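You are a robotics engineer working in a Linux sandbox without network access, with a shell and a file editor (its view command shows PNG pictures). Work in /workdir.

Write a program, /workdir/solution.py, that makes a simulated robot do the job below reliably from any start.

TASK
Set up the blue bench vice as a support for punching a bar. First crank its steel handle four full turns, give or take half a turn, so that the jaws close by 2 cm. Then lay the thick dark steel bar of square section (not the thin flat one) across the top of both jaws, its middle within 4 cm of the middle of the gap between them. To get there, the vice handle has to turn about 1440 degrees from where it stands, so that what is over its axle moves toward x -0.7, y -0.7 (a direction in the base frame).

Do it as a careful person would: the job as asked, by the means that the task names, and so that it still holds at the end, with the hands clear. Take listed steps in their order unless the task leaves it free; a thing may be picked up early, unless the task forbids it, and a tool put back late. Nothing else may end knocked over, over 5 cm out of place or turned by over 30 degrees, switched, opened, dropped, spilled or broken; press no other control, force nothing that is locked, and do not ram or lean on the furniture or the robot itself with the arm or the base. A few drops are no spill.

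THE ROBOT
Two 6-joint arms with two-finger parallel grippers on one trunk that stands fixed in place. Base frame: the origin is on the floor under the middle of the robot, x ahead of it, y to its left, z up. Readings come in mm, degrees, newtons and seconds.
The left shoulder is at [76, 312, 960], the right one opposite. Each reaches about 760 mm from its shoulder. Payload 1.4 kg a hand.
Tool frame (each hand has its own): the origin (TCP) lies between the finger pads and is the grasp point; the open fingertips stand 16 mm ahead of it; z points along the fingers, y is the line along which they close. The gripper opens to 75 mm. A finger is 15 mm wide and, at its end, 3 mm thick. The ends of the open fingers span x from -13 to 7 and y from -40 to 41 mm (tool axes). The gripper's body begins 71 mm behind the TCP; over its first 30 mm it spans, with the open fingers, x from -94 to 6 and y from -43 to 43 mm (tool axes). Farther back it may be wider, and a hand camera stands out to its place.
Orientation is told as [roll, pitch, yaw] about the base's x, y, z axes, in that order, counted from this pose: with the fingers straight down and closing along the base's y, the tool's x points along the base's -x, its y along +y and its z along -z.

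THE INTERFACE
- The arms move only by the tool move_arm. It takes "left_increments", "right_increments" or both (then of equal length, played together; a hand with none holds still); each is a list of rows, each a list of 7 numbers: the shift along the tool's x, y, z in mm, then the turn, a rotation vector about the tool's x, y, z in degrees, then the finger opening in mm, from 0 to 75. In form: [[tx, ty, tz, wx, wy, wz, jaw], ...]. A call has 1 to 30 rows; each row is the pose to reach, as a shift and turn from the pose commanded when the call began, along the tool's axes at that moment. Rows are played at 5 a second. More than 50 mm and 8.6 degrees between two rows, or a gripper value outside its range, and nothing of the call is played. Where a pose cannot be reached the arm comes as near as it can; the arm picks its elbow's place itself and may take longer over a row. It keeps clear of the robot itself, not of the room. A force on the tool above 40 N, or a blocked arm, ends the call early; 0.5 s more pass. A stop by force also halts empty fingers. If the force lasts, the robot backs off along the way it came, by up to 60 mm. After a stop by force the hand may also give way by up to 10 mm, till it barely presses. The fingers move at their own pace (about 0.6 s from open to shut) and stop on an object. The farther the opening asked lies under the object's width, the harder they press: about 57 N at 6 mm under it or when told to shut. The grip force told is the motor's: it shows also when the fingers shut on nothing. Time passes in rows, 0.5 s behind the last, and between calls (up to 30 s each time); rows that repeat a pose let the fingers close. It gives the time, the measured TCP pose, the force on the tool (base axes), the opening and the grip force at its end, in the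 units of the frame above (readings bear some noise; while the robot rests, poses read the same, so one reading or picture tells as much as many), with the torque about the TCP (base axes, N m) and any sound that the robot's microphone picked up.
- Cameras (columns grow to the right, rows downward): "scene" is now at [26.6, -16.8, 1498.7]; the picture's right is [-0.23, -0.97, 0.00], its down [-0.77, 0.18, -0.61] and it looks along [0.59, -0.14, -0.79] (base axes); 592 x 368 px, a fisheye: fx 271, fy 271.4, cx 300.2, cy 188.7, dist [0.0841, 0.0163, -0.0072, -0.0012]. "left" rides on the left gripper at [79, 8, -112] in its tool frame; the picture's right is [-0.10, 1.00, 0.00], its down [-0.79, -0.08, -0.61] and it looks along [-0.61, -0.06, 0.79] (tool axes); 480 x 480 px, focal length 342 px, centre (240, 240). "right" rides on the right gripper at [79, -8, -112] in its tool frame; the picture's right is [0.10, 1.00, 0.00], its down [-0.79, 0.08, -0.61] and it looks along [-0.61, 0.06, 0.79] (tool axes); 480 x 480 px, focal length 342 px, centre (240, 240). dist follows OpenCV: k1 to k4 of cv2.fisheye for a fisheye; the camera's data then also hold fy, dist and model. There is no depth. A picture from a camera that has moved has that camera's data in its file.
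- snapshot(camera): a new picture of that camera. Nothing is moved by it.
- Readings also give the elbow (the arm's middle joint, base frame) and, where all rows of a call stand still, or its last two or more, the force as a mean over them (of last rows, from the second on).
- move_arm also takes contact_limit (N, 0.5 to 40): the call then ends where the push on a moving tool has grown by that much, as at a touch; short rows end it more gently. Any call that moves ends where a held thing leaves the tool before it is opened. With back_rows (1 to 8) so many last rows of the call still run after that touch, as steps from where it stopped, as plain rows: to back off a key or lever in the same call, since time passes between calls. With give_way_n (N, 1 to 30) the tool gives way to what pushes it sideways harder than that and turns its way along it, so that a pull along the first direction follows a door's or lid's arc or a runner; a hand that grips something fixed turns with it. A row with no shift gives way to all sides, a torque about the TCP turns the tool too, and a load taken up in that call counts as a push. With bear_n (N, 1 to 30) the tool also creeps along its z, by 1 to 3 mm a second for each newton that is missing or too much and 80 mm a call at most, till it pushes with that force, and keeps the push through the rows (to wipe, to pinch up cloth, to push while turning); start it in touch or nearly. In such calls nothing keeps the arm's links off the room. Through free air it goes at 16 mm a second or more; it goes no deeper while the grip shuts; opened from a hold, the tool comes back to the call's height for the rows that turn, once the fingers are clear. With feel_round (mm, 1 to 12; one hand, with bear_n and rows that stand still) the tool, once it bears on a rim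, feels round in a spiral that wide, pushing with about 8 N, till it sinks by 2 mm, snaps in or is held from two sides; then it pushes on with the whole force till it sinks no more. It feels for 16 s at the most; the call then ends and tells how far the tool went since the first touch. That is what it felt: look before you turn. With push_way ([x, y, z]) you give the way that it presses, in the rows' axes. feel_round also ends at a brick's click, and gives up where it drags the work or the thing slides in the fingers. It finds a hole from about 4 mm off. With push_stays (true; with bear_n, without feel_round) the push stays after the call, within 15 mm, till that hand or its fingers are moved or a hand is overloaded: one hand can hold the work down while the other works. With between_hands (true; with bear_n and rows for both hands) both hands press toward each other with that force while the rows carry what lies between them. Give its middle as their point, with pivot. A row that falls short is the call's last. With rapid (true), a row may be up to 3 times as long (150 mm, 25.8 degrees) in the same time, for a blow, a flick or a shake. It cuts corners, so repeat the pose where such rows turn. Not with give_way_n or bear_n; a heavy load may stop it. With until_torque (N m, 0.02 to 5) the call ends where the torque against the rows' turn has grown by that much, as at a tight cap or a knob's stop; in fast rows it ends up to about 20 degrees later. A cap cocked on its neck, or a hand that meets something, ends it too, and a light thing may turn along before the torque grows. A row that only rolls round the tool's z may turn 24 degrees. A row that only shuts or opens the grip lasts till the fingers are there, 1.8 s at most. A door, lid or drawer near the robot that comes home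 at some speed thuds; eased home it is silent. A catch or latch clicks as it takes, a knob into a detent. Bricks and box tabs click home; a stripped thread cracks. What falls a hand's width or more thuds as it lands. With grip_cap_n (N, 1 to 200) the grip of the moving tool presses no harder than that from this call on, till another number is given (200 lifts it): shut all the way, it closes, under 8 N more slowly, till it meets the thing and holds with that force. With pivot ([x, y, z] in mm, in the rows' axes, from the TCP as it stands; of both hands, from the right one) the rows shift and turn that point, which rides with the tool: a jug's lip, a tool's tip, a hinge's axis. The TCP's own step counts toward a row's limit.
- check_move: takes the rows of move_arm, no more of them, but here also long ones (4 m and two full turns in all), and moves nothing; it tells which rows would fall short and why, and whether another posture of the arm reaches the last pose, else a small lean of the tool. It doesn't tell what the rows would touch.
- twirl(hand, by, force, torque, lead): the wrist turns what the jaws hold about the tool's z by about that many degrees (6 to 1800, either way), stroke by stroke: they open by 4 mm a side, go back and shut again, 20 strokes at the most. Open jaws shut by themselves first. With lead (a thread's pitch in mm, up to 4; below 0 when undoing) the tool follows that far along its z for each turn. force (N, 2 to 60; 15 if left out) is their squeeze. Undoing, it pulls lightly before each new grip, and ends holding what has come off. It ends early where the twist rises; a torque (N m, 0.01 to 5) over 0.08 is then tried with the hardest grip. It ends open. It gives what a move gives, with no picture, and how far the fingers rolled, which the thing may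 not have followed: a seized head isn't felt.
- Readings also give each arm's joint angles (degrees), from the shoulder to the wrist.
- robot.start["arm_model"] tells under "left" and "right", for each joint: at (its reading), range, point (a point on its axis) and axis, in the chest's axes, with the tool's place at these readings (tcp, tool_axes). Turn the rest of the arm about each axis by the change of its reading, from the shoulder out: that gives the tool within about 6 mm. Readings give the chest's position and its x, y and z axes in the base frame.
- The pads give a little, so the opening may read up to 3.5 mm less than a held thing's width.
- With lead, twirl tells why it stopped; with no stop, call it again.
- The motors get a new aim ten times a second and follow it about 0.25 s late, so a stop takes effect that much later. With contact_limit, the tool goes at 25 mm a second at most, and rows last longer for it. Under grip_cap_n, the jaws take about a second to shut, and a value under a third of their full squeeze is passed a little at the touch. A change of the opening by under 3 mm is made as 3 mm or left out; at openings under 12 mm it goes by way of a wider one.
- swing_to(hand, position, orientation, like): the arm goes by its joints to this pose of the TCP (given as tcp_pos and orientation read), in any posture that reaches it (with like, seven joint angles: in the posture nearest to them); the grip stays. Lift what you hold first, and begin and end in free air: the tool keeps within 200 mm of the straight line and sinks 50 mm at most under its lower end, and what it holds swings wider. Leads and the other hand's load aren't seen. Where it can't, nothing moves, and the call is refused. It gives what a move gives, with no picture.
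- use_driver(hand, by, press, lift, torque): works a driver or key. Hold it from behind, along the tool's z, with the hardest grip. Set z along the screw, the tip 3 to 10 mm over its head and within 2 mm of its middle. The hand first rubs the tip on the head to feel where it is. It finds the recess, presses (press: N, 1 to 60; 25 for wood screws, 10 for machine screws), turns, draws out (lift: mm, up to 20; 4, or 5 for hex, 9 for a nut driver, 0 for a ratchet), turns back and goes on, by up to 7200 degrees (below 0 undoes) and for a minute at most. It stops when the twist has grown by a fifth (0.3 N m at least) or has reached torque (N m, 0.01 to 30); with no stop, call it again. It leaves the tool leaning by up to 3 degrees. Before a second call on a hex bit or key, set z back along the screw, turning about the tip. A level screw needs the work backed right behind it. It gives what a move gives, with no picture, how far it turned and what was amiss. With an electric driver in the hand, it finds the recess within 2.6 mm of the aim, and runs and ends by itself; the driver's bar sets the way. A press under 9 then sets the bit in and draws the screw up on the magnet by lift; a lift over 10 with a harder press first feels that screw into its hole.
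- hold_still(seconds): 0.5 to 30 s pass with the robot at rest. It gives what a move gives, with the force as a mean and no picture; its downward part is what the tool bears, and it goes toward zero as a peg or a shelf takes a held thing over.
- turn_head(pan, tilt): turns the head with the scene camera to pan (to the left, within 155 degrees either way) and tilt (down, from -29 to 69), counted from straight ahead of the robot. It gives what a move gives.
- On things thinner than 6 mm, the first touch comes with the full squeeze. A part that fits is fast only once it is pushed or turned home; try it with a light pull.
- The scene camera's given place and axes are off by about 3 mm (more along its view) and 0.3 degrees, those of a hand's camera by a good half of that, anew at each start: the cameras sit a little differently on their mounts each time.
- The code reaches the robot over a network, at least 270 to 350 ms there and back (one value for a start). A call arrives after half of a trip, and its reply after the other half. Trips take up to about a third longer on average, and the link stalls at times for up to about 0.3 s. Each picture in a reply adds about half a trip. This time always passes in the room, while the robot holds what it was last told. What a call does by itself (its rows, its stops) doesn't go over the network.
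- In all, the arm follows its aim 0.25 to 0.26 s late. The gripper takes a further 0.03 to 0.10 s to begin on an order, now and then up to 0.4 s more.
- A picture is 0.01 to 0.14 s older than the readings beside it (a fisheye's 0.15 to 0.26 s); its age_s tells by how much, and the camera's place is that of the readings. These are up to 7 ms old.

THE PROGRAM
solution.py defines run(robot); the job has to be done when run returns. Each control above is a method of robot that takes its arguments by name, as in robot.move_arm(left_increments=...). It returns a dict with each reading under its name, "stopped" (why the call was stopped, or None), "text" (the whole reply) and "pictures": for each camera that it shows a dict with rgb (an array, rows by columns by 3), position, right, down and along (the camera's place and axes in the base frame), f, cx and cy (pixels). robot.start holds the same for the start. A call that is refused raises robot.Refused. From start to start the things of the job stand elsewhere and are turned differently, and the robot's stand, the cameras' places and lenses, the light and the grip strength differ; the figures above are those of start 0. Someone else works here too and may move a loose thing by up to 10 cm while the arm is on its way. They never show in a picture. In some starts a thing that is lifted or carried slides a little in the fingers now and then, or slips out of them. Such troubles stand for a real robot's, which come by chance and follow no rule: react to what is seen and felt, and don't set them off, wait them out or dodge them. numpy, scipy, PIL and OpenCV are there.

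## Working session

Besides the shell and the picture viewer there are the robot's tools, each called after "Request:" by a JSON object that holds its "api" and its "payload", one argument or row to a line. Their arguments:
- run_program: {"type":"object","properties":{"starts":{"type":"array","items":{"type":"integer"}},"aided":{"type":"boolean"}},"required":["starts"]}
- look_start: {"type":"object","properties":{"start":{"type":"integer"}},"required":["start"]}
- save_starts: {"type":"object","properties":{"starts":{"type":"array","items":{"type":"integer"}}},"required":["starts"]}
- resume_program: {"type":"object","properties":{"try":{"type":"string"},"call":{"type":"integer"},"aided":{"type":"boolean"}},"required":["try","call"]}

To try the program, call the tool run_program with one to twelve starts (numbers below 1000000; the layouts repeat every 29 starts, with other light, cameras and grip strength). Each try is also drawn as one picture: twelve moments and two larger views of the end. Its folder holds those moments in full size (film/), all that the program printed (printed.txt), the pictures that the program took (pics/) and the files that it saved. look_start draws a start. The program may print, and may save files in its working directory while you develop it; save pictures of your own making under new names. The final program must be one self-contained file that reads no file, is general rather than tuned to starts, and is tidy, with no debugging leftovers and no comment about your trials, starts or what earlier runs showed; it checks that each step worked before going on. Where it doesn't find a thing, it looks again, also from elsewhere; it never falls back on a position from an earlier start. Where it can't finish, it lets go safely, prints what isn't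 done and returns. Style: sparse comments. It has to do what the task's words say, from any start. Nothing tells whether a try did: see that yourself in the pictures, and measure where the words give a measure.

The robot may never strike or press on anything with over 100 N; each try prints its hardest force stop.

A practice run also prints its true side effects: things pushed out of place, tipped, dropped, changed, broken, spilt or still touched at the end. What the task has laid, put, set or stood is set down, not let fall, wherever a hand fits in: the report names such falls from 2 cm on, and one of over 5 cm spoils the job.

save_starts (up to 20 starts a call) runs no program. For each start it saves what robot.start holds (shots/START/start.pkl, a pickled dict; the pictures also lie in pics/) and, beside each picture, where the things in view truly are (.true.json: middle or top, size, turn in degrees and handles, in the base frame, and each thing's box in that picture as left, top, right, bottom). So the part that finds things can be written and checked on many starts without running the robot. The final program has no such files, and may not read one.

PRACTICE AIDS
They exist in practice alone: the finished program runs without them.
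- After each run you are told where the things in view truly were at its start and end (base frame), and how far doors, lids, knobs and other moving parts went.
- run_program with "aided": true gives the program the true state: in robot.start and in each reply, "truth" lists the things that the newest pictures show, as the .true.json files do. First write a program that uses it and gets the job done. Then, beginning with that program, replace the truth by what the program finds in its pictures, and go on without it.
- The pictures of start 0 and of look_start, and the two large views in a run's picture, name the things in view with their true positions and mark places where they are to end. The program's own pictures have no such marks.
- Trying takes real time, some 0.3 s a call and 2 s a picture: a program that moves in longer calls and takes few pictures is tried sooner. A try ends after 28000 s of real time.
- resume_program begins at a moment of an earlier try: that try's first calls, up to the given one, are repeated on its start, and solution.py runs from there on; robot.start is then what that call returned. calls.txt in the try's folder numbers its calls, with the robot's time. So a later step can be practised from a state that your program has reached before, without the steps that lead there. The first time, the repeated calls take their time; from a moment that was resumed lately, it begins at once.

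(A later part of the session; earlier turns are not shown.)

Request:
{"api": "run_program", "payload": {
  "starts": [6003,6004,6005,6006,6007,6008,6009,6010,6011,6012,6013,6014]
}}

```text
start 6003: the program ran to its end; ended at 268 s after 126 calls; force stops 0; side effects: none; picture: runs/033_start6003/film.png
truly, at the start (base frame, mm): vice handle middle [550.0, 172.0, 810.0], turned to -0.0 degrees (shut 0.0, open 2448.0); square steel bar middle [507.0, -153.0, 771.0], turned 62.0 degrees; vice jaw middle [610.0, 111.0, 825.0], slid to -0.0 (shut 0.0, open 34.0); work gloves middle [375.0, 729.0, 973.0], turned 35.0 degrees; top tool cabinet drawer middle [219.0, 784.0, 872.0], slid to 0.0 (shut 0.0, open 375.0); second tool cabinet drawer middle [219.0, 784.0, 779.0], slid to 0.0 (shut 0.0, open 375.0); ear defenders middle [212.0, 919.0, 1001.0], turned -25.0 degrees; third tool cabinet drawer middle [219.0, 784.0, 685.0], slid to 0.0 (shut 0.0, open 375.0)
truly, at the end (base frame, mm): vice handle middle [564.0, 158.0, 810.0], turned to 1433.2 degrees (shut 0.0, open 2448.0); square steel bar middle [614.0, 103.0, 899.0], turned -45.0 degrees; vice jaw middle [624.0, 97.0, 825.0], slid to 19.9 (shut 0.0, open 34.0); work gloves middle [375.0, 729.0, 973.0], turned 35.0 degrees; top tool cabinet drawer middle [219.0, 784.0, 872.0], slid to 0.0 (shut 0.0, open 375.0); second tool cabinet drawer middle [219.0, 784.0, 779.0], slid to 0.0 (shut 0.0, open 375.0)
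truly, parts that move: vice handle turns from 0 (shut) to 2448 (open) degrees: -0 at the start, -0 to 1433.2 on the way, 1433.2 at the end; vice jaw slides from 0 (shut) to 34 (open) mm: -0 at the start, -0 to 19.9 on the way, 19.9 at the end; top tool cabinet drawer slides from 0 (shut) to 375 (open) mm: 0 at the start, 0 to 0 on the way, 0 at the end; second tool cabinet drawer slides from 0 (shut) to 375 (open) mm: 0 at the start, 0 to 0 on the way, 0 at the end; third tool cabinet drawer slides from 0 (shut) to 375 (open) mm: 0 at the start, 0 to 0 on the way, 0 at the end
Done: the jaws are closed by 4 turns and the bar lies across them.

start 6004: the program ran to its end; ended at 216 s after 103 calls; force stops 0; side effects: none; picture: runs/033_start6004/film.png
truly, at the start (base frame, mm): vice handle middle [549.0, 172.0, 810.0], turned to -0.0 degrees (shut 0.0, open 2448.0); square steel bar middle [552.0, -24.0, 771.0], turned 153.0 degrees; vice jaw middle [610.0, 111.0, 825.0], slid to -0.0 (shut 0.0, open 34.0)
truly, at the end (base frame, mm): vice handle middle [564.0, 158.0, 810.0], turned to 1448.3 degrees (shut 0.0, open 2448.0); square steel bar middle [616.0, 104.0, 899.0], turned 134.0 degrees; vice jaw middle [624.0, 97.0, 825.0], slid to 20.1 (shut 0.0, open 34.0); work gloves middle [375.0, 730.0, 973.0], turned 35.0 degrees; top tool cabinet drawer middle [218.0, 784.0, 872.0], slid to 0.0 (shut 0.0, open 375.0); second tool cabinet drawer middle [218.0, 784.0, 779.0], slid to 0.0 (shut 0.0, open 375.0)
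truly, parts that move: vice handle turns from 0 (shut) to 2448 (open) degrees: -0 at the start, -0 to 1448.3 on the way, 1448.3 at the end; vice jaw slides from 0 (shut) to 34 (open) mm: -0 at the start, -0 to 20.1 on the way, 20.1 at the end; top tool cabinet drawer slides from 0 (shut) to 375 (open) mm: 0 at the start, 0 to 0 on the way, 0 at the end; second tool cabinet drawer slides from 0 (shut) to 375 (open) mm: 0 at the start, 0 to 0 on the way, 0 at the end
Done: the jaws are closed by 4 turns and the bar lies across them.

start 6005: the program ran to its end; ended at 262 s after 126 calls; force stops 0; side effects: none; picture: runs/033_start6005/film.png
truly, at the start (base frame, mm): vice handle middle [479.0, 172.0, 810.0], turned to -0.0 degrees (shut 0.0, open 2448.0); square steel bar middle [556.0, -98.0, 771.0], turned -152.0 degrees; vice jaw middle [540.0, 111.0, 825.0], slid to -0.0 (shut 0.0, open 34.0); work gloves middle [304.0, 729.0, 973.0], turned 35.0 degrees; top tool cabinet drawer middle [148.0, 784.0, 872.0], slid to 0.0 (shut 0.0, open 375.0); second tool cabinet drawer middle [148.0, 784.0, 779.0], slid to 0.0 (shut 0.0, open 375.0); ear defenders middle [141.0, 919.0, 1001.0], turned -25.0 degrees; third tool cabinet drawer middle [148.0, 784.0, 685.0], slid to 0.0 (shut 0.0, open 375.0)
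truly, at the end (base frame, mm): vice handle middle [493.0, 158.0, 810.0], turned to 1437.0 degrees (shut 0.0, open 2448.0); square steel bar middle [548.0, 106.0, 899.0], turned 134.0 degrees; vice jaw middle [554.0, 97.0, 825.0], slid to 20.0 (shut 0.0, open 34.0); work gloves middle [304.0, 729.0, 973.0], turned 35.0 degrees; top tool cabinet drawer middle [148.0, 784.0, 872.0], slid to 0.0 (shut 0.0, open 375.0); ear defenders middle [141.0, 919.0, 1001.0], turned -25.0 degrees; second tool cabinet drawer middle [148.0, 784.0, 779.0], slid to 0.0 (shut 0.0, open 375.0)
truly, parts that move: vice handle turns from 0 (shut) to 2448 (open) degrees: -0 at the start, -0 to 1437 on the way, 1437 at the end; vice jaw slides from 0 (shut) to 34 (open) mm: -0 at the start, -0 to 20 on the way, 20 at the end; top tool cabinet drawer slides from 0 (shut) to 375 (open) mm: 0 at the start, 0 to 0 on the way, 0 at the end; second tool cabinet drawer slides from 0 (shut) to 375 (open) mm: 0 at the start, 0 to 0 on the way, 0 at the end; third tool cabinet drawer slides from 0 (shut) to 375 (open) mm: 0 at the start, 0 to 0 on the way, 0 at the end
Done: the jaws are closed by 4 turns and the bar lies across them.

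start 6006: the program ran to its end; ended at 216 s after 101 calls; force stops 0; side effects: none; picture: runs/033_start6006/film.png
truly, at the start (base frame, mm): vice handle middle [549.0, 172.0, 810.0], turned to -0.0 degrees (shut 0.0, open 2448.0); square steel bar middle [575.0, -40.0, 771.0], turned -65.0 degrees; vice jaw middle [610.0, 111.0, 825.0], slid to -0.0 (shut 0.0, open 34.0)
truly, at the end (base frame, mm): vice handle middle [564.0, 158.0, 810.0], turned to 1431.7 degrees (shut 0.0, open 2448.0); square steel bar middle [623.0, 98.0, 899.0], turned -45.0 degrees; vice jaw middle [624.0, 97.0, 825.0], slid to 19.9 (shut 0.0, open 34.0); work gloves middle [375.0, 730.0, 973.0], turned 35.0 degrees; top tool cabinet drawer middle [218.0, 784.0, 872.0], slid to 0.0 (shut 0.0, open 375.0); second tool cabinet drawer middle [218.0, 784.0, 779.0], slid to 0.0 (shut 0.0, open 375.0)
truly, parts that move: vice handle turns from 0 (shut) to 2448 (open) degrees: -0 at the start, -0 to 1431.7 on the way, 1431.7 at the end; vice jaw slides from 0 (shut) to 34 (open) mm: -0 at the start, -0 to 19.9 on the way, 19.9 at the end; top tool cabinet drawer slides from 0 (shut) to 375 (open) mm: 0 at the start, 0 to 0 on the way, 0 at the end; second tool cabinet drawer slides from 0 (shut) to 375 (open) mm: 0 at the start, 0 to 0 on the way, 0 at the end
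Done: the jaws are closed by 4 turns and the bar lies across them.

start 6007: the program ran to its end; ended at 276 s after 132 calls; force stops 0; side effects: none; picture: runs/033_start6007/film.png
truly, at the start (base frame, mm): vice handle middle [514.0, 137.0, 810.0], turned to -0.0 degrees (shut 0.0, open 2448.0); square steel bar middle [570.0, -132.0, 771.0], turned 54.0 degrees; vice jaw middle [575.0, 76.0, 825.0], slid to -0.0 (shut 0.0, open 34.0)
truly, at the end (base frame, mm): vice handle middle [528.0, 122.0, 810.0], turned to 1441.5 degrees (shut 0.0, open 2448.0); square steel bar middle [580.0, 67.0, 899.0], turned -45.0 degrees; vice jaw middle [589.0, 62.0, 825.0], slid to 20.0 (shut 0.0, open 34.0); work gloves middle [339.0, 694.0, 973.0], turned 35.0 degrees; top tool cabinet drawer middle [183.0, 749.0, 872.0], slid to 0.0 (shut 0.0, open 375.0); second tool cabinet drawer middle [183.0, 749.0, 779.0], slid to 0.0 (shut 0.0, open 375.0)
truly, parts that move: vice handle turns from 0 (shut) to 2448 (open) degrees: -0 at the start, -0 to 1441.5 on the way, 1441.5 at the end; vice jaw slides from 0 (shut) to 34 (open) mm: -0 at the start, -0 to 20 on the way, 20 at the end; top tool cabinet drawer slides from 0 (shut) to 375 (open) mm: 0 at the start, 0 to 0 on the way, 0 at the end; second tool cabinet drawer slides from 0 (shut) to 375 (open) mm: 0 at the start, 0 to 0 on the way, 0 at the end
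Done: the jaws are closed by 4 turns and the bar lies across them.

start 6008: the program ran to its end; ended at 214 s after 102 calls; force stops 0; side effects: none; picture: runs/033_start6008/film.png
truly, at the start (base frame, mm): vice handle middle [549.0, 172.0, 810.0], turned to -0.0 degrees (shut 0.0, open 2448.0); square steel bar middle [543.0, -104.0, 771.0], turned -53.0 degrees; vice jaw middle [610.0, 111.0, 825.0], slid to -0.0 (shut 0.0, open 34.0)
truly, at the end (base frame, mm): vice handle middle [564.0, 158.0, 810.0], turned to 1433.4 degrees (shut 0.0, open 2448.0); square steel bar middle [621.0, 102.0, 899.0], turned -46.0 degrees; vice jaw middle [624.0, 97.0, 825.0], slid to 19.9 (shut 0.0, open 34.0); work gloves middle [375.0, 730.0, 973.0], turned 35.0 degrees; top tool cabinet drawer middle [218.0, 784.0, 872.0], slid to 0.0 (shut 0.0, open 375.0); second tool cabinet drawer middle [218.0, 784.0, 779.0], slid to 0.0 (shut 0.0, open 375.0)
truly, parts that move: vice handle turns from 0 (shut) to 2448 (open) degrees: -0 at the start, -0 to 1433.4 on the way, 1433.4 at the end; vice jaw slides from 0 (shut) to 34 (open) mm: -0 at the start, -0 to 19.9 on the way, 19.9 at the end; top tool cabinet drawer slides from 0 (shut) to 375 (open) mm: 0 at the start, 0 to 0 on the way, 0 at the end; second tool cabinet drawer slides from 0 (shut) to 375 (open) mm: 0 at the start, 0 to 0 on the way, 0 at the end
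Done: the jaws are closed by 4 turns and the bar lies across them.

start 6009: the program ran to its end; ended at 212 s after 102 calls; force stops 0; side effects: none; picture: runs/033_start6009/film.png
truly, at the start (base frame, mm): vice handle middle [549.0, 172.0, 810.0], turned to -0.0 degrees (shut 0.0, open 2448.0); square steel bar middle [452.0, -92.0, 771.0], turned -89.0 degrees; vice jaw middle [610.0, 111.0, 825.0], slid to -0.0 (shut 0.0, open 34.0); work gloves middle [375.0, 730.0, 973.0], turned 35.0 degrees; top tool cabinet drawer middle [218.0, 784.0, 872.0], slid to 0.0 (shut 0.0, open 375.0); second tool cabinet drawer middle [218.0, 784.0, 779.0], slid to 0.0 (shut 0.0, open 375.0); third tool cabinet drawer middle [218.0, 784.0, 685.0], slid to 0.0 (shut 0.0, open 375.0)
truly, at the end (base frame, mm): vice handle middle [564.0, 158.0, 810.0], turned to 1440.2 degrees (shut 0.0, open 2448.0); square steel bar middle [615.0, 106.0, 899.0], turned -45.0 degrees; vice jaw middle [624.0, 97.0, 825.0], slid to 20.0 (shut 0.0, open 34.0); work gloves middle [375.0, 730.0, 973.0], turned 35.0 degrees; top tool cabinet drawer middle [218.0, 784.0, 872.0], slid to 0.0 (shut 0.0, open 375.0); second tool cabinet drawer middle [218.0, 784.0, 779.0], slid to 0.0 (shut 0.0, open 375.0)
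truly, parts that move: vice handle turns from 0 (shut) to 2448 (open) degrees: -0 at the start, -0 to 1440.2 on the way, 1440.2 at the end; vice jaw slides from 0 (shut) to 34 (open) mm: -0 at the start, -0 to 20 on the way, 20 at the end; top tool cabinet drawer slides from 0 (shut) to 375 (open) mm: 0 at the start, 0 to 0 on the way, 0 at the end; second tool cabinet drawer slides from 0 (shut) to 375 (open) mm: 0 at the start, 0 to 0 on the way, 0 at the end; third tool cabinet drawer slides from 0 (shut) to 375 (open) mm: 0 at the start, 0 to 0 on the way, 0 at the end
Done: the jaws are closed by 4 turns and the bar lies across them.

start 6010: the program ran to its end; ended at 225 s after 104 calls; force stops 0; side effects: none; picture: runs/033_start6010/film.png
truly, at the start (base frame, mm): vice handle middle [585.0, 137.0, 810.0], turned to -0.0 degrees (shut 0.0, open 2448.0); square steel bar middle [511.0, -179.0, 771.0], turned -30.0 degrees; vice jaw middle [646.0, 76.0, 825.0], slid to -0.0 (shut 0.0, open 34.0); work gloves middle [410.0, 694.0, 973.0], turned 35.0 degrees; top tool cabinet drawer middle [254.0, 749.0, 872.0], slid to 0.0 (shut 0.0, open 375.0); second tool cabinet drawer middle [254.0, 749.0, 779.0], slid to 0.0 (shut 0.0, open 375.0); third tool cabinet drawer middle [254.0, 749.0, 685.0], slid to 0.0 (shut 0.0, open 375.0)
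truly, at the end (base frame, mm): vice handle middle [599.0, 123.0, 810.0], turned to 1433.6 degrees (shut 0.0, open 2448.0); square steel bar middle [656.0, 70.0, 899.0], turned -39.0 degrees; vice jaw middle [660.0, 62.0, 825.0], slid to 19.9 (shut 0.0, open 34.0); work gloves middle [410.0, 694.0, 973.0], turned 35.0 degrees; top tool cabinet drawer middle [254.0, 749.0, 872.0], slid to 0.0 (shut 0.0, open 375.0); ear defenders middle [247.0, 884.0, 1001.0], turned -25.0 degrees; second tool cabinet drawer middle [254.0, 749.0, 779.0], slid to 0.0 (shut 0.0, open 375.0)
truly, parts that move: vice handle turns from 0 (shut) to 2448 (open) degrees: -0 at the start, -0 to 1433.6 on the way, 1433.6 at the end; vice jaw slides from 0 (shut) to 34 (open) mm: -0 at the start, -0 to 19.9 on the way, 19.9 at the end; top tool cabinet drawer slides from 0 (shut) to 375 (open) mm: 0 at the start, 0 to 0 on the way, 0 at the end; second tool cabinet drawer slides from 0 (shut) to 375 (open) mm: 0 at the start, 0 to 0 on the way, 0 at the end; third tool cabinet drawer slides from 0 (shut) to 375 (open) mm: 0 at the start, 0 to 0 on the way, 0 at the end
Done: the jaws are closed by 4 turns and the bar lies across them.

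start 6011: the program ran to its end; ended at 218 s after 102 calls; force stops 0; side effects: none; picture: runs/033_start6011/film.png
truly, at the start (base frame, mm): vice handle middle [514.0, 137.0, 810.0], turned to -0.0 degrees (shut 0.0, open 2448.0); square steel bar middle [513.0, -71.0, 771.0], turned 162.0 degrees; vice jaw middle [575.0, 76.0, 825.0], slid to -0.0 (shut 0.0, open 34.0); work gloves middle [339.0, 694.0, 973.0], turned 35.0 degrees; top tool cabinet drawer middle [183.0, 749.0, 872.0], slid to 0.0 (shut 0.0, open 375.0); second tool cabinet drawer middle [183.0, 749.0, 779.0], slid to 0.0 (shut 0.0, open 375.0); third tool cabinet drawer middle [183.0, 749.0, 685.0], slid to 0.0 (shut 0.0, open 375.0)
truly, at the end (base frame, mm): vice handle middle [528.0, 122.0, 810.0], turned to 1436.2 degrees (shut 0.0, open 2448.0); square steel bar middle [583.0, 68.0, 899.0], turned 134.0 degrees; vice jaw middle [589.0, 62.0, 825.0], slid to 19.9 (shut 0.0, open 34.0); work gloves middle [339.0, 694.0, 973.0], turned 35.0 degrees; top tool cabinet drawer middle [183.0, 749.0, 872.0], slid to 0.0 (shut 0.0, open 375.0); second tool cabinet drawer middle [183.0, 749.0, 779.0], slid to 0.0 (shut 0.0, open 375.0)
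truly, parts that move: vice handle turns from 0 (shut) to 2448 (open) degrees: -0 at the start, -0 to 1436.2 on the way, 1436.2 at the end; vice jaw slides from 0 (shut) to 34 (open) mm: -0 at the start, -0 to 19.9 on the way, 19.9 at the end; top tool cabinet drawer slides from 0 (shut) to 375 (open) mm: 0 at the start, 0 to 0 on the way, 0 at the end; second tool cabinet drawer slides from 0 (shut) to 375 (open) mm: 0 at the start, 0 to 0 on the way, 0 at the end; third tool cabinet drawer slides from 0 (shut) to 375 (open) mm: 0 at the start, 0 to 0 on the way, 0 at the end
Done: the jaws are closed by 4 turns and the bar lies across them.

start 6012: the program ran to its end; ended at 281 s after 133 calls; force stops 0; side effects: none; picture: runs/033_start6012/film.png
truly, at the start (base frame, mm): vice handle middle [585.0, 136.0, 810.0], turned to -0.0 degrees (shut 0.0, open 2448.0); square steel bar middle [506.0, -203.0, 771.0], turned 67.0 degrees; vice jaw middle [646.0, 76.0, 825.0], slid to -0.0 (shut 0.0, open 34.0); work gloves middle [410.0, 694.0, 973.0], turned 35.0 degrees; top tool cabinet drawer middle [254.0, 749.0, 872.0], slid to 0.0 (shut 0.0, open 375.0); second tool cabinet drawer middle [254.0, 749.0, 779.0], slid to 0.0 (shut 0.0, open 375.0); ear defenders middle [247.0, 884.0, 1001.0], turned -25.0 degrees; third tool cabinet drawer middle [254.0, 749.0, 685.0], slid to 0.0 (shut 0.0, open 375.0)
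truly, at the end (base frame, mm): vice handle middle [599.0, 122.0, 810.0], turned to 1435.5 degrees (shut 0.0, open 2448.0); square steel bar middle [653.0, 69.0, 899.0], turned -46.0 degrees; vice jaw middle [660.0, 62.0, 825.0], slid to 19.9 (shut 0.0, open 34.0); work gloves middle [410.0, 694.0, 973.0], turned 35.0 degrees; top tool cabinet drawer middle [254.0, 749.0, 872.0], slid to 0.0 (shut 0.0, open 375.0); second tool cabinet drawer middle [254.0, 749.0, 779.0], slid to 0.0 (shut 0.0, open 375.0)
truly, parts that move: vice handle turns from 0 (shut) to 2448 (open) degrees: -0 at the start, -0 to 1435.5 on the way, 1435.5 at the end; vice jaw slides from 0 (shut) to 34 (open) mm: -0 at the start, -0 to 19.9 on the way, 19.9 at the end; top tool cabinet drawer slides from 0 (shut) to 375 (open) mm: 0 at the start, 0 to 0 on the way, 0 at the end; second tool cabinet drawer slides from 0 (shut) to 375 (open) mm: 0 at the start, 0 to 0 on the way, 0 at the end; third tool cabinet drawer slides from 0 (shut) to 375 (open) mm: 0 at the start, 0 to 0 on the way, 0 at the end
Done: the jaws are closed by 4 turns and the bar lies across them.

start 6013: the program ran to its end; ended at 206 s after 99 calls; force stops 0; side effects: none; picture: runs/033_start6013/film.png
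truly, at the start (base frame, mm): vice handle middle [510.0, -267.0, 810.0], turned to -0.0 degrees (shut 0.0, open 2448.0); square steel bar middle [297.0, -384.0, 771.0], turned 157.0 degrees; vice jaw middle [510.0, -353.0, 825.0], slid to -0.0 (shut 0.0, open 34.0); top tool cabinet drawer middle [709.0, 400.0, 872.0], slid to 0.0 (shut 0.0, open 375.0)
truly, at the end (base frame, mm): vice handle middle [510.0, -287.0, 810.0], turned to 1446.6 degrees (shut 0.0, open 2448.0); square steel bar middle [514.0, -360.0, 899.0], turned 90.0 degrees; vice jaw middle [510.0, -373.0, 825.0], slid to 20.1 (shut 0.0, open 34.0)
truly, parts that move: vice handle turns from 0 (shut) to 2448 (open) degrees: -0 at the start, -0 to 1446.6 on the way, 1446.6 at the end; vice jaw slides from 0 (shut) to 34 (open) mm: -0 at the start, -0 to 20.1 on the way, 20.1 at the end; top tool cabinet drawer slides from 0 (shut) to 375 (open) mm: 0 at the start, 0 to 0 on the way, 0 at the end
Done: the jaws are closed by 4 turns and the bar lies across them.

start 6014: the program ran to its end; ended at 282 s after 133 calls; force stops 0; side effects: none; picture: runs/033_start6014/film.png
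truly, at the start (base frame, mm): vice handle middle [585.0, 137.0, 810.0], turned to -0.0 degrees (shut 0.0, open 2448.0); square steel bar middle [557.0, -215.0, 771.0], turned 102.0 degrees; vice jaw middle [646.0, 76.0, 825.0], slid to -0.0 (shut 0.0, open 34.0); work gloves middle [410.0, 694.0, 973.0], turned 35.0 degrees; top tool cabinet drawer middle [254.0, 749.0, 872.0], slid to 0.0 (shut 0.0, open 375.0); second tool cabinet drawer middle [254.0, 749.0, 779.0], slid to 0.0 (shut 0.0, open 375.0); third tool cabinet drawer middle [254.0, 749.0, 685.0], slid to 0.0 (shut 0.0, open 375.0)
truly, at the end (base frame, mm): vice handle middle [599.0, 123.0, 810.0], turned to 1433.3 degrees (shut 0.0, open 2448.0); square steel bar middle [659.0, 66.0, 899.0], turned 134.0 degrees; vice jaw middle [660.0, 62.0, 825.0], slid to 19.9 (shut 0.0, open 34.0); work gloves middle [410.0, 694.0, 973.0], turned 35.0 degrees; top tool cabinet drawer middle [254.0, 749.0, 872.0], slid to 0.0 (shut 0.0, open 375.0); ear defenders middle [247.0, 884.0, 1001.0], turned -25.0 degrees; second tool cabinet drawer middle [254.0, 749.0, 779.0], slid to 0.0 (shut 0.0, open 375.0)
truly, parts that move: vice handle turns from 0 (shut) to 2448 (open) degrees: -0 at the start, -0 to 1433.3 on the way, 1433.3 at the end; vice jaw slides from 0 (shut) to 34 (open) mm: -0 at the start, -0 to 19.9 on the way, 19.9 at the end; top tool cabinet drawer slides from 0 (shut) to 375 (open) mm: 0 at the start, 0 to 0 on the way, 0 at the end; second tool cabinet drawer slides from 0 (shut) to 375 (open) mm: 0 at the start, 0 to 0 on the way, 0 at the end; third tool cabinet drawer slides from 0 (shut) to 375 (open) mm: 0 at the start, 0 to 0 on the way, 0 at the end
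Done: the jaws are closed by 4 turns and the bar lies across them.
```

Request:
{"api": "run_program", "payload": {
  "starts": [6015,6016,6017,6018,6019,6020,6021,6023,6024,6025,6026,6027]
}}

```text
start 6015: the program ran to its end; ended at 228 s after 101 calls; force stops 0; side effects: none; picture: runs/034_start6015/film.png
truly, at the start (base frame, mm): vice handle middle [479.0, 172.0, 810.0], turned to -0.0 degrees (shut 0.0, open 2448.0); square steel bar middle [442.0, -112.0, 771.0], turned 88.0 degrees; vice jaw middle [540.0, 111.0, 825.0], slid to -0.0 (shut 0.0, open 34.0)
truly, at the end (base frame, mm): vice handle middle [493.0, 158.0, 810.0], turned to 1438.1 degrees (shut 0.0, open 2448.0); square steel bar middle [546.0, 105.0, 899.0], turned 135.0 degrees; vice jaw middle [554.0, 97.0, 825.0], slid to 20.0 (shut 0.0, open 34.0); work gloves middle [304.0, 729.0, 973.0], turned 35.0 degrees; top tool cabinet drawer middle [148.0, 784.0, 872.0], slid to 0.0 (shut 0.0, open 375.0); ear defenders middle [141.0, 919.0, 1001.0], turned -25.0 degrees; second tool cabinet drawer middle [148.0, 784.0, 779.0], slid to 0.0 (shut 0.0, open 375.0)
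truly, parts that move: vice handle turns from 0 (shut) to 2448 (open) degrees: -0 at the start, -0 to 1438.1 on the way, 1438.1 at the end; vice jaw slides from 0 (shut) to 34 (open) mm: -0 at the start, -0 to 20 on the way, 20 at the end; top tool cabinet drawer slides from 0 (shut) to 375 (open) mm: 0 at the start, 0 to 0 on the way, 0 at the end; second tool cabinet drawer slides from 0 (shut) to 375 (open) mm: 0 at the start, 0 to 0 on the way, 0 at the end
Done: the jaws are closed by 4 turns and the bar lies across them.

start 6016: the program ran to its end; ended at 302 s after 133 calls; force stops 0; side effects: none; picture: runs/034_start6016/film.png
truly, at the start (base frame, mm): vice handle middle [549.0, 172.0, 810.0], turned to -0.0 degrees (shut 0.0, open 2448.0); square steel bar middle [453.0, -282.0, 771.0], turned 0.0 degrees; vice jaw middle [610.0, 111.0, 825.0], slid to -0.0 (shut 0.0, open 34.0); work gloves middle [375.0, 730.0, 973.0], turned 35.0 degrees; top tool cabinet drawer middle [218.0, 784.0, 872.0], slid to 0.0 (shut 0.0, open 375.0); second tool cabinet drawer middle [218.0, 784.0, 779.0], slid to 0.0 (shut 0.0, open 375.0); ear defenders middle [212.0, 919.0, 1001.0], turned -25.0 degrees
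truly, at the end (base frame, mm): vice handle middle [564.0, 158.0, 810.0], turned to 1445.8 degrees (shut 0.0, open 2448.0); square steel bar middle [617.0, 103.0, 899.0], turned -46.0 degrees; vice jaw middle [624.0, 97.0, 825.0], slid to 20.1 (shut 0.0, open 34.0); work gloves middle [375.0, 730.0, 973.0], turned 35.0 degrees; top tool cabinet drawer middle [218.0, 784.0, 872.0], slid to 0.0 (shut 0.0, open 375.0); second tool cabinet drawer middle [218.0, 784.0, 779.0], slid to 0.0 (shut 0.0, open 375.0)
truly, parts that move: vice handle turns from 0 (shut) to 2448 (open) degrees: -0 at the start, -0 to 1445.8 on the way, 1445.8 at the end; vice jaw slides from 0 (shut) to 34 (open) mm: -0 at the start, -0 to 20.1 on the way, 20.1 at the end; top tool cabinet drawer slides from 0 (shut) to 375 (open) mm: 0 at the start, 0 to 0 on the way, 0 at the end; second tool cabinet drawer slides from 0 (shut) to 375 (open) mm: 0 at the start, 0 to 0 on the way, 0 at the end
Done: the jaws are closed by 4 turns and the bar lies across them.

start 6017: the program ran to its end; ended at 247 s after 105 calls; force stops 0; side effects: none; picture: runs/034_start6017/film.png
truly, at the start (base frame, mm): vice handle middle [510.0, -217.0, 810.0], turned to -0.0 degrees (shut 0.0, open 2448.0); square steel bar middle [232.0, -390.0, 771.0], turned -74.0 degrees; vice jaw middle [510.0, -303.0, 825.0], slid to -0.0 (shut 0.0, open 34.0)
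truly, at the end (base frame, mm): vice handle middle [510.0, -237.0, 810.0], turned to 1439.0 degrees (shut 0.0, open 2448.0); square steel bar middle [511.0, -307.0, 899.0], turned 89.0 degrees; vice jaw middle [510.0, -323.0, 825.0], slid to 20.0 (shut 0.0, open 34.0); drilled steel plate middle [295.0, -740.0, 766.0], turned -95.0 degrees
truly, parts that move: vice handle turns from 0 (shut) to 2448 (open) degrees: -0 at the start, -0 to 1439 on the way, 1439 at the end; vice jaw slides from 0 (shut) to 34 (open) mm: -0 at the start, -0 to 20 on the way, 20 at the end
Done: the jaws are closed by 4 turns and the bar lies across them.

start 6018: the program ran to its end; ended at 290 s after 134 calls; force stops 0; side effects: none; picture: runs/034_start6018/film.png
truly, at the start (base frame, mm): vice handle middle [549.0, 101.0, 810.0], turned to -0.0 degrees (shut 0.0, open 2448.0); square steel bar middle [534.0, -272.0, 771.0], turned -29.0 degrees; vice jaw middle [610.0, 41.0, 825.0], slid to -0.0 (shut 0.0, open 34.0); work gloves middle [375.0, 659.0, 973.0], turned 35.0 degrees; top tool cabinet drawer middle [218.0, 714.0, 872.0], slid to 0.0 (shut 0.0, open 375.0); second tool cabinet drawer middle [218.0, 714.0, 779.0], slid to 0.0 (shut 0.0, open 375.0); ear defenders middle [212.0, 849.0, 1001.0], turned -25.0 degrees; third tool cabinet drawer middle [218.0, 714.0, 685.0], slid to 0.0 (shut 0.0, open 375.0)
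truly, at the end (base frame, mm): vice handle middle [564.0, 87.0, 810.0], turned to 1436.0 degrees (shut 0.0, open 2448.0); square steel bar middle [620.0, 32.0, 899.0], turned -46.0 degrees; vice jaw middle [624.0, 26.0, 825.0], slid to 19.9 (shut 0.0, open 34.0); work gloves middle [375.0, 659.0, 973.0], turned 35.0 degrees; top tool cabinet drawer middle [218.0, 714.0, 872.0], slid to 0.0 (shut 0.0, open 375.0); second tool cabinet drawer middle [218.0, 714.0, 779.0], slid to 0.0 (shut 0.0, open 375.0); third tool cabinet drawer middle [218.0, 714.0, 685.0], slid to 0.0 (shut 0.0, open 375.0)
truly, parts that move: vice handle turns from 0 (shut) to 2448 (open) degrees: -0 at the start, -0 to 1436 on the way, 1436 at the end; vice jaw slides from 0 (shut) to 34 (open) mm: -0 at the start, -0 to 19.9 on the way, 19.9 at the end; top tool cabinet drawer slides from 0 (shut) to 375 (open) mm: 0 at the start, 0 to 0 on the way, 0 at the end; second tool cabinet drawer slides from 0 (shut) to 375 (open) mm: 0 at the start, 0 to 0 on the way, 0 at the end; third tool cabinet drawer slides from 0 (shut) to 375 (open) mm: 0 at the start, 0 to 0 on the way, 0 at the end
Done: the jaws are closed by 4 turns and the bar lies across them.

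start 6019: the program ran to its end; ended at 292 s after 128 calls; force stops 0; side effects: none; picture: runs/034_start6019/film.png
truly, at the start (base frame, mm): vice handle middle [585.0, 136.0, 810.0], turned to -0.0 degrees (shut 0.0, open 2448.0); square steel bar middle [588.0, -160.0, 771.0], turned -15.0 degrees; vice jaw middle [646.0, 76.0, 825.0], slid to -0.0 (shut 0.0, open 34.0)
truly, at the end (base frame, mm): vice handle middle [599.0, 122.0, 810.0], turned to 1436.0 degrees (shut 0.0, open 2448.0); square steel bar middle [656.0, 67.0, 899.0], turned -45.0 degrees; vice jaw middle [660.0, 62.0, 825.0], slid to 19.9 (shut 0.0, open 34.0); work gloves middle [410.0, 694.0, 973.0], turned 35.0 degrees; top tool cabinet drawer middle [254.0, 749.0, 872.0], slid to 0.0 (shut 0.0, open 375.0); second tool cabinet drawer middle [254.0, 749.0, 779.0], slid to 0.0 (shut 0.0, open 375.0)
truly, parts that move: vice handle turns from 0 (shut) to 2448 (open) degrees: -0 at the start, -0 to 1436 on the way, 1436 at the end; vice jaw slides from 0 (shut) to 34 (open) mm: -0 at the start, -0 to 19.9 on the way, 19.9 at the end; top tool cabinet drawer slides from 0 (shut) to 375 (open) mm: 0 at the start, 0 to 0 on the way, 0 at the end; second tool cabinet drawer slides from 0 (shut) to 375 (open) mm: 0 at the start, 0 to 0 on the way, 0 at the end
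Done: the jaws are closed by 4 turns and the bar lies across them.

start 6020: the program ran to its end; ended at 235 s after 105 calls; force stops 0; side effects: none; picture: runs/034_start6020/film.png
truly, at the start (base frame, mm): vice handle middle [549.0, 172.0, 810.0], turned to -0.0 degrees (shut 0.0, open 2448.0); square steel bar middle [572.0, -41.0, 771.0], turned -12.0 degrees; vice jaw middle [610.0, 111.0, 825.0], slid to -0.0 (shut 0.0, open 34.0); work gloves middle [375.0, 730.0, 973.0], turned 35.0 degrees; top tool cabinet drawer middle [218.0, 784.0, 872.0], slid to 0.0 (shut 0.0, open 375.0); second tool cabinet drawer middle [218.0, 784.0, 779.0], slid to 0.0 (shut 0.0, open 375.0); ear defenders middle [212.0, 919.0, 1001.0], turned -25.0 degrees; third tool cabinet drawer middle [218.0, 784.0, 685.0], slid to 0.0 (shut 0.0, open 375.0)
truly, at the end (base frame, mm): vice handle middle [564.0, 158.0, 810.0], turned to 1444.6 degrees (shut 0.0, open 2448.0); square steel bar middle [620.0, 102.0, 899.0], turned -45.0 degrees; vice jaw middle [624.0, 97.0, 825.0], slid to 20.1 (shut 0.0, open 34.0); work gloves middle [375.0, 730.0, 973.0], turned 35.0 degrees; top tool cabinet drawer middle [218.0, 784.0, 872.0], slid to 0.0 (shut 0.0, open 375.0); second tool cabinet drawer middle [218.0, 784.0, 779.0], slid to 0.0 (shut 0.0, open 375.0)
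truly, parts that move: vice handle turns from 0 (shut) to 2448 (open) degrees: -0 at the start, -0 to 1444.6 on the way, 1444.6 at the end; vice jaw slides from 0 (shut) to 34 (open) mm: -0 at the start, -0 to 20.1 on the way, 20.1 at the end; top tool cabinet drawer slides from 0 (shut) to 375 (open) mm: 0 at the start, 0 to 0 on the way, 0 at the end; second tool cabinet drawer slides from 0 (shut) to 375 (open) mm: 0 at the start, 0 to 0 on the way, 0 at the end; third tool cabinet drawer slides from 0 (shut) to 375 (open) mm: 0 at the start, 0 to 0 on the way, 0 at the end
Done: the jaws are closed by 4 turns and the bar lies across them.

start 6021: the program ran to its end; ended at 281 s after 127 calls; force stops 0; side effects: none; picture: runs/034_start6021/film.png
truly, at the start (base frame, mm): vice handle middle [514.0, 137.0, 810.0], turned to -0.0 degrees (shut 0.0, open 2448.0); square steel bar middle [513.0, -223.0, 771.0], turned 117.0 degrees; vice jaw middle [575.0, 76.0, 825.0], slid to -0.0 (shut 0.0, open 34.0); work gloves middle [339.0, 694.0, 973.0], turned 35.0 degrees; top tool cabinet drawer middle [183.0, 749.0, 872.0], slid to 0.0 (shut 0.0, open 375.0); second tool cabinet drawer middle [183.0, 749.0, 779.0], slid to 0.0 (shut 0.0, open 375.0); ear defenders middle [176.0, 884.0, 1001.0], turned -25.0 degrees; third tool cabinet drawer middle [183.0, 749.0, 685.0], slid to 0.0 (shut 0.0, open 375.0)
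truly, at the end (base frame, mm): vice handle middle [528.0, 122.0, 810.0], turned to 1439.1 degrees (shut 0.0, open 2448.0); square steel bar middle [582.0, 68.0, 899.0], turned 135.0 degrees; vice jaw middle [589.0, 62.0, 825.0], slid to 20.0 (shut 0.0, open 34.0); work gloves middle [339.0, 694.0, 973.0], turned 35.0 degrees; top tool cabinet drawer middle [183.0, 749.0, 872.0], slid to 0.0 (shut 0.0, open 375.0); second tool cabinet drawer middle [183.0, 749.0, 779.0], slid to 0.0 (shut 0.0, open 375.0)
truly, parts that move: vice handle turns from 0 (shut) to 2448 (open) degrees: -0 at the start, -0 to 1439.1 on the way, 1439.1 at the end; vice jaw slides from 0 (shut) to 34 (open) mm: -0 at the start, -0 to 20 on the way, 20 at the end; top tool cabinet drawer slides from 0 (shut) to 375 (open) mm: 0 at the start, 0 to 0 on the way, 0 at the end; second tool cabinet drawer slides from 0 (shut) to 375 (open) mm: 0 at the start, 0 to 0 on the way, 0 at the end; third tool cabinet drawer slides from 0 (shut) to 375 (open) mm: 0 at the start, 0 to 0 on the way, 0 at the end
Done: the jaws are closed by 4 turns and the bar lies across them.

start 6023: the program ran to its end; ended at 285 s after 128 calls; force stops 0; side effects: none; picture: runs/034_start6023/film.png
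truly, at the start (base frame, mm): vice handle middle [585.0, 137.0, 810.0], turned to -0.0 degrees (shut 0.0, open 2448.0); square steel bar middle [545.0, -206.0, 771.0], turned 4.0 degrees; vice jaw middle [646.0, 76.0, 825.0], slid to -0.0 (shut 0.0, open 34.0)
truly, at the end (base frame, mm): vice handle middle [599.0, 123.0, 810.0], turned to 1433.2 degrees (shut 0.0, open 2448.0); square steel bar middle [657.0, 69.0, 899.0], turned -46.0 degrees; vice jaw middle [660.0, 62.0, 825.0], slid to 19.9 (shut 0.0, open 34.0); work gloves middle [410.0, 694.0, 973.0], turned 35.0 degrees; top tool cabinet drawer middle [254.0, 749.0, 872.0], slid to 0.0 (shut 0.0, open 375.0); ear defenders middle [247.0, 884.0, 1001.0], turned -25.0 degrees; second tool cabinet drawer middle [254.0, 749.0, 779.0], slid to 0.0 (shut 0.0, open 375.0)
truly, parts that move: vice handle turns from 0 (shut) to 2448 (open) degrees: -0 at the start, -0 to 1433.2 on the way, 1433.2 at the end; vice jaw slides from 0 (shut) to 34 (open) mm: -0 at the start, -0 to 19.9 on the way, 19.9 at the end; top tool cabinet drawer slides from 0 (shut) to 375 (open) mm: 0 at the start, 0 to 0 on the way, 0 at the end; second tool cabinet drawer slides from 0 (shut) to 375 (open) mm: 0 at the start, 0 to 0 on the way, 0 at the end
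Done: the jaws are closed by 4 turns and the bar lies across them.

start 6024: the program ran to its end; ended at 307 s after 134 calls; force stops 0; side effects: none; picture: runs/034_start6024/film.png
truly, at the start (base frame, mm): vice handle middle [549.0, 172.0, 810.0], turned to -0.0 degrees (shut 0.0, open 2448.0); square steel bar middle [512.0, -211.0, 771.0], turned 103.0 degrees; vice jaw middle [610.0, 111.0, 825.0], slid to -0.0 (shut 0.0, open 34.0); work gloves middle [375.0, 730.0, 973.0], turned 35.0 degrees; top tool cabinet drawer middle [218.0, 784.0, 872.0], slid to 0.0 (shut 0.0, open 375.0); second tool cabinet drawer middle [218.0, 784.0, 779.0], slid to 0.0 (shut 0.0, open 375.0)
truly, at the end (base frame, mm): vice handle middle [564.0, 158.0, 810.0], turned to 1441.2 degrees (shut 0.0, open 2448.0); square steel bar middle [618.0, 105.0, 899.0], turned -46.0 degrees; vice jaw middle [624.0, 97.0, 825.0], slid to 20.0 (shut 0.0, open 34.0); work gloves middle [375.0, 730.0, 973.0], turned 35.0 degrees; top tool cabinet drawer middle [218.0, 784.0, 872.0], slid to 0.0 (shut 0.0, open 375.0); second tool cabinet drawer middle [218.0, 784.0, 779.0], slid to 0.0 (shut 0.0, open 375.0)
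truly, parts that move: vice handle turns from 0 (shut) to 2448 (open) degrees: -0 at the start, -0 to 1441.2 on the way, 1441.2 at the end; vice jaw slides from 0 (shut) to 34 (open) mm: -0 at the start, -0 to 20 on the way, 20 at the end; top tool cabinet drawer slides from 0 (shut) to 375 (open) mm: 0 at the start, 0 to 0 on the way, 0 at the end; second tool cabinet drawer slides from 0 (shut) to 375 (open) mm: 0 at the start, 0 to 0 on the way, 0 at the end
Done: the jaws are closed by 4 turns and the bar lies across them.

start 6025: the program ran to its end; ended at 297 s after 130 calls; force stops 0; side effects: none; picture: runs/034_start6025/film.png
truly, at the start (base frame, mm): vice handle middle [585.0, 137.0, 810.0], turned to -0.0 degrees (shut 0.0, open 2448.0); square steel bar middle [569.0, -189.0, 771.0], turned -125.0 degrees; vice jaw middle [646.0, 76.0, 825.0], slid to -0.0 (shut 0.0, open 34.0); work gloves middle [410.0, 694.0, 973.0], turned 35.0 degrees; top tool cabinet drawer middle [254.0, 749.0, 872.0], slid to 0.0 (shut 0.0, open 375.0); second tool cabinet drawer middle [254.0, 749.0, 779.0], slid to 0.0 (shut 0.0, open 375.0); third tool cabinet drawer middle [254.0, 749.0, 685.0], slid to 0.0 (shut 0.0, open 375.0)
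truly, at the end (base frame, mm): vice handle middle [599.0, 123.0, 810.0], turned to 1434.4 degrees (shut 0.0, open 2448.0); square steel bar middle [658.0, 67.0, 899.0], turned 135.0 degrees; vice jaw middle [660.0, 62.0, 825.0], slid to 19.9 (shut 0.0, open 34.0); work gloves middle [410.0, 694.0, 973.0], turned 35.0 degrees; top tool cabinet drawer middle [254.0, 749.0, 872.0], slid to 0.0 (shut 0.0, open 375.0); second tool cabinet drawer middle [254.0, 749.0, 779.0], slid to 0.0 (shut 0.0, open 375.0)
truly, parts that move: vice handle turns from 0 (shut) to 2448 (open) degrees: -0 at the start, -0 to 1434.4 on the way, 1434.4 at the end; vice jaw slides from 0 (shut) to 34 (open) mm: -0 at the start, -0 to 19.9 on the way, 19.9 at the end; top tool cabinet drawer slides from 0 (shut) to 375 (open) mm: 0 at the start, 0 to 0 on the way, 0 at the end; second tool cabinet drawer slides from 0 (shut) to 375 (open) mm: 0 at the start, 0 to 0 on the way, 0 at the end; third tool cabinet drawer slides from 0 (shut) to 375 (open) mm: 0 at the start, 0 to 0 on the way, 0 at the end
Done: the jaws are closed by 4 turns and the bar lies across them.

start 6026: the program ran to its end; ended at 295 s after 129 calls; force stops 0; side effects: none; picture: runs/034_start6026/film.png
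truly, at the start (base frame, mm): vice handle middle [620.0, 101.0, 810.0], turned to -0.0 degrees (shut 0.0, open 2448.0); square steel bar middle [557.0, -230.0, 771.0], turned 168.0 degrees; vice jaw middle [681.0, 41.0, 825.0], slid to -0.0 (shut 0.0, open 34.0); work gloves middle [446.0, 659.0, 973.0], turned 35.0 degrees; top tool cabinet drawer middle [289.0, 714.0, 872.0], slid to 0.0 (shut 0.0, open 375.0); second tool cabinet drawer middle [289.0, 714.0, 779.0], slid to 0.0 (shut 0.0, open 375.0); third tool cabinet drawer middle [289.0, 714.0, 685.0], slid to 0.0 (shut 0.0, open 375.0)
truly, at the end (base frame, mm): vice handle middle [634.0, 87.0, 810.0], turned to 1442.2 degrees (shut 0.0, open 2448.0); square steel bar middle [676.0, 42.0, 899.0], turned 140.0 degrees; vice jaw middle [695.0, 26.0, 825.0], slid to 20.0 (shut 0.0, open 34.0); top tool cabinet drawer middle [289.0, 714.0, 872.0], slid to 0.0 (shut 0.0, open 375.0); work gloves middle [446.0, 659.0, 973.0], turned 35.0 degrees; ear defenders middle [283.0, 849.0, 1001.0], turned -25.0 degrees; second tool cabinet drawer middle [289.0, 714.0, 779.0], slid to 0.0 (shut 0.0, open 375.0)
truly, parts that move: vice handle turns from 0 (shut) to 2448 (open) degrees: -0 at the start, -0 to 1442.2 on the way, 1442.2 at the end; vice jaw slides from 0 (shut) to 34 (open) mm: -0 at the start, -0 to 20 on the way, 20 at the end; top tool cabinet drawer slides from 0 (shut) to 375 (open) mm: 0 at the start, 0 to 0 on the way, 0 at the end; second tool cabinet drawer slides from 0 (shut) to 375 (open) mm: 0 at the start, 0 to 0 on the way, 0 at the end; third tool cabinet drawer slides from 0 (shut) to 375 (open) mm: 0 at the start, 0 to 0 on the way, 0 at the end
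Done: the jaws are closed by 4 turns and the bar lies across them.

start 6027: the program ran to its end; ended at 295 s after 132 calls; force stops 0; side effects: none; picture: runs/034_start6027/film.png
truly, at the start (base frame, mm): vice handle middle [585.0, 136.0, 810.0], turned to -0.0 degrees (shut 0.0, open 2448.0); square steel bar middle [596.0, -230.0, 771.0], turned 113.0 degrees; vice jaw middle [646.0, 76.0, 825.0], slid to -0.0 (shut 0.0, open 34.0); work gloves middle [410.0, 694.0, 973.0], turned 35.0 degrees; top tool cabinet drawer middle [254.0, 749.0, 872.0], slid to 0.0 (shut 0.0, open 375.0); second tool cabinet drawer middle [254.0, 749.0, 779.0], slid to 0.0 (shut 0.0, open 375.0); ear defenders middle [247.0, 884.0, 1001.0], turned -25.0 degrees; third tool cabinet drawer middle [254.0, 749.0, 685.0], slid to 0.0 (shut 0.0, open 375.0)
truly, at the end (base frame, mm): vice handle middle [599.0, 122.0, 810.0], turned to 1435.6 degrees (shut 0.0, open 2448.0); square steel bar middle [655.0, 65.0, 899.0], turned 135.0 degrees; vice jaw middle [660.0, 62.0, 825.0], slid to 19.9 (shut 0.0, open 34.0); work gloves middle [410.0, 694.0, 973.0], turned 35.0 degrees; top tool cabinet drawer middle [254.0, 749.0, 872.0], slid to 0.0 (shut 0.0, open 375.0); second tool cabinet drawer middle [254.0, 749.0, 779.0], slid to 0.0 (shut 0.0, open 375.0)
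truly, parts that move: vice handle turns from 0 (shut) to 2448 (open) degrees: -0 at the start, -0 to 1435.6 on the way, 1435.6 at the end; vice jaw slides from 0 (shut) to 34 (open) mm: -0 at the start, -0 to 19.9 on the way, 19.9 at the end; top tool cabinet drawer slides from 0 (shut) to 375 (open) mm: 0 at the start, 0 to 0 on the way, 0 at the end; second tool cabinet drawer slides from 0 (shut) to 375 (open) mm: 0 at the start, 0 to 0 on the way, 0 at the end; third tool cabinet drawer slides from 0 (shut) to 375 (open) mm: 0 at the start, 0 to 0 on the way, 0 at the end
Done: the jaws are closed by 4 turns and the bar lies across them.
```

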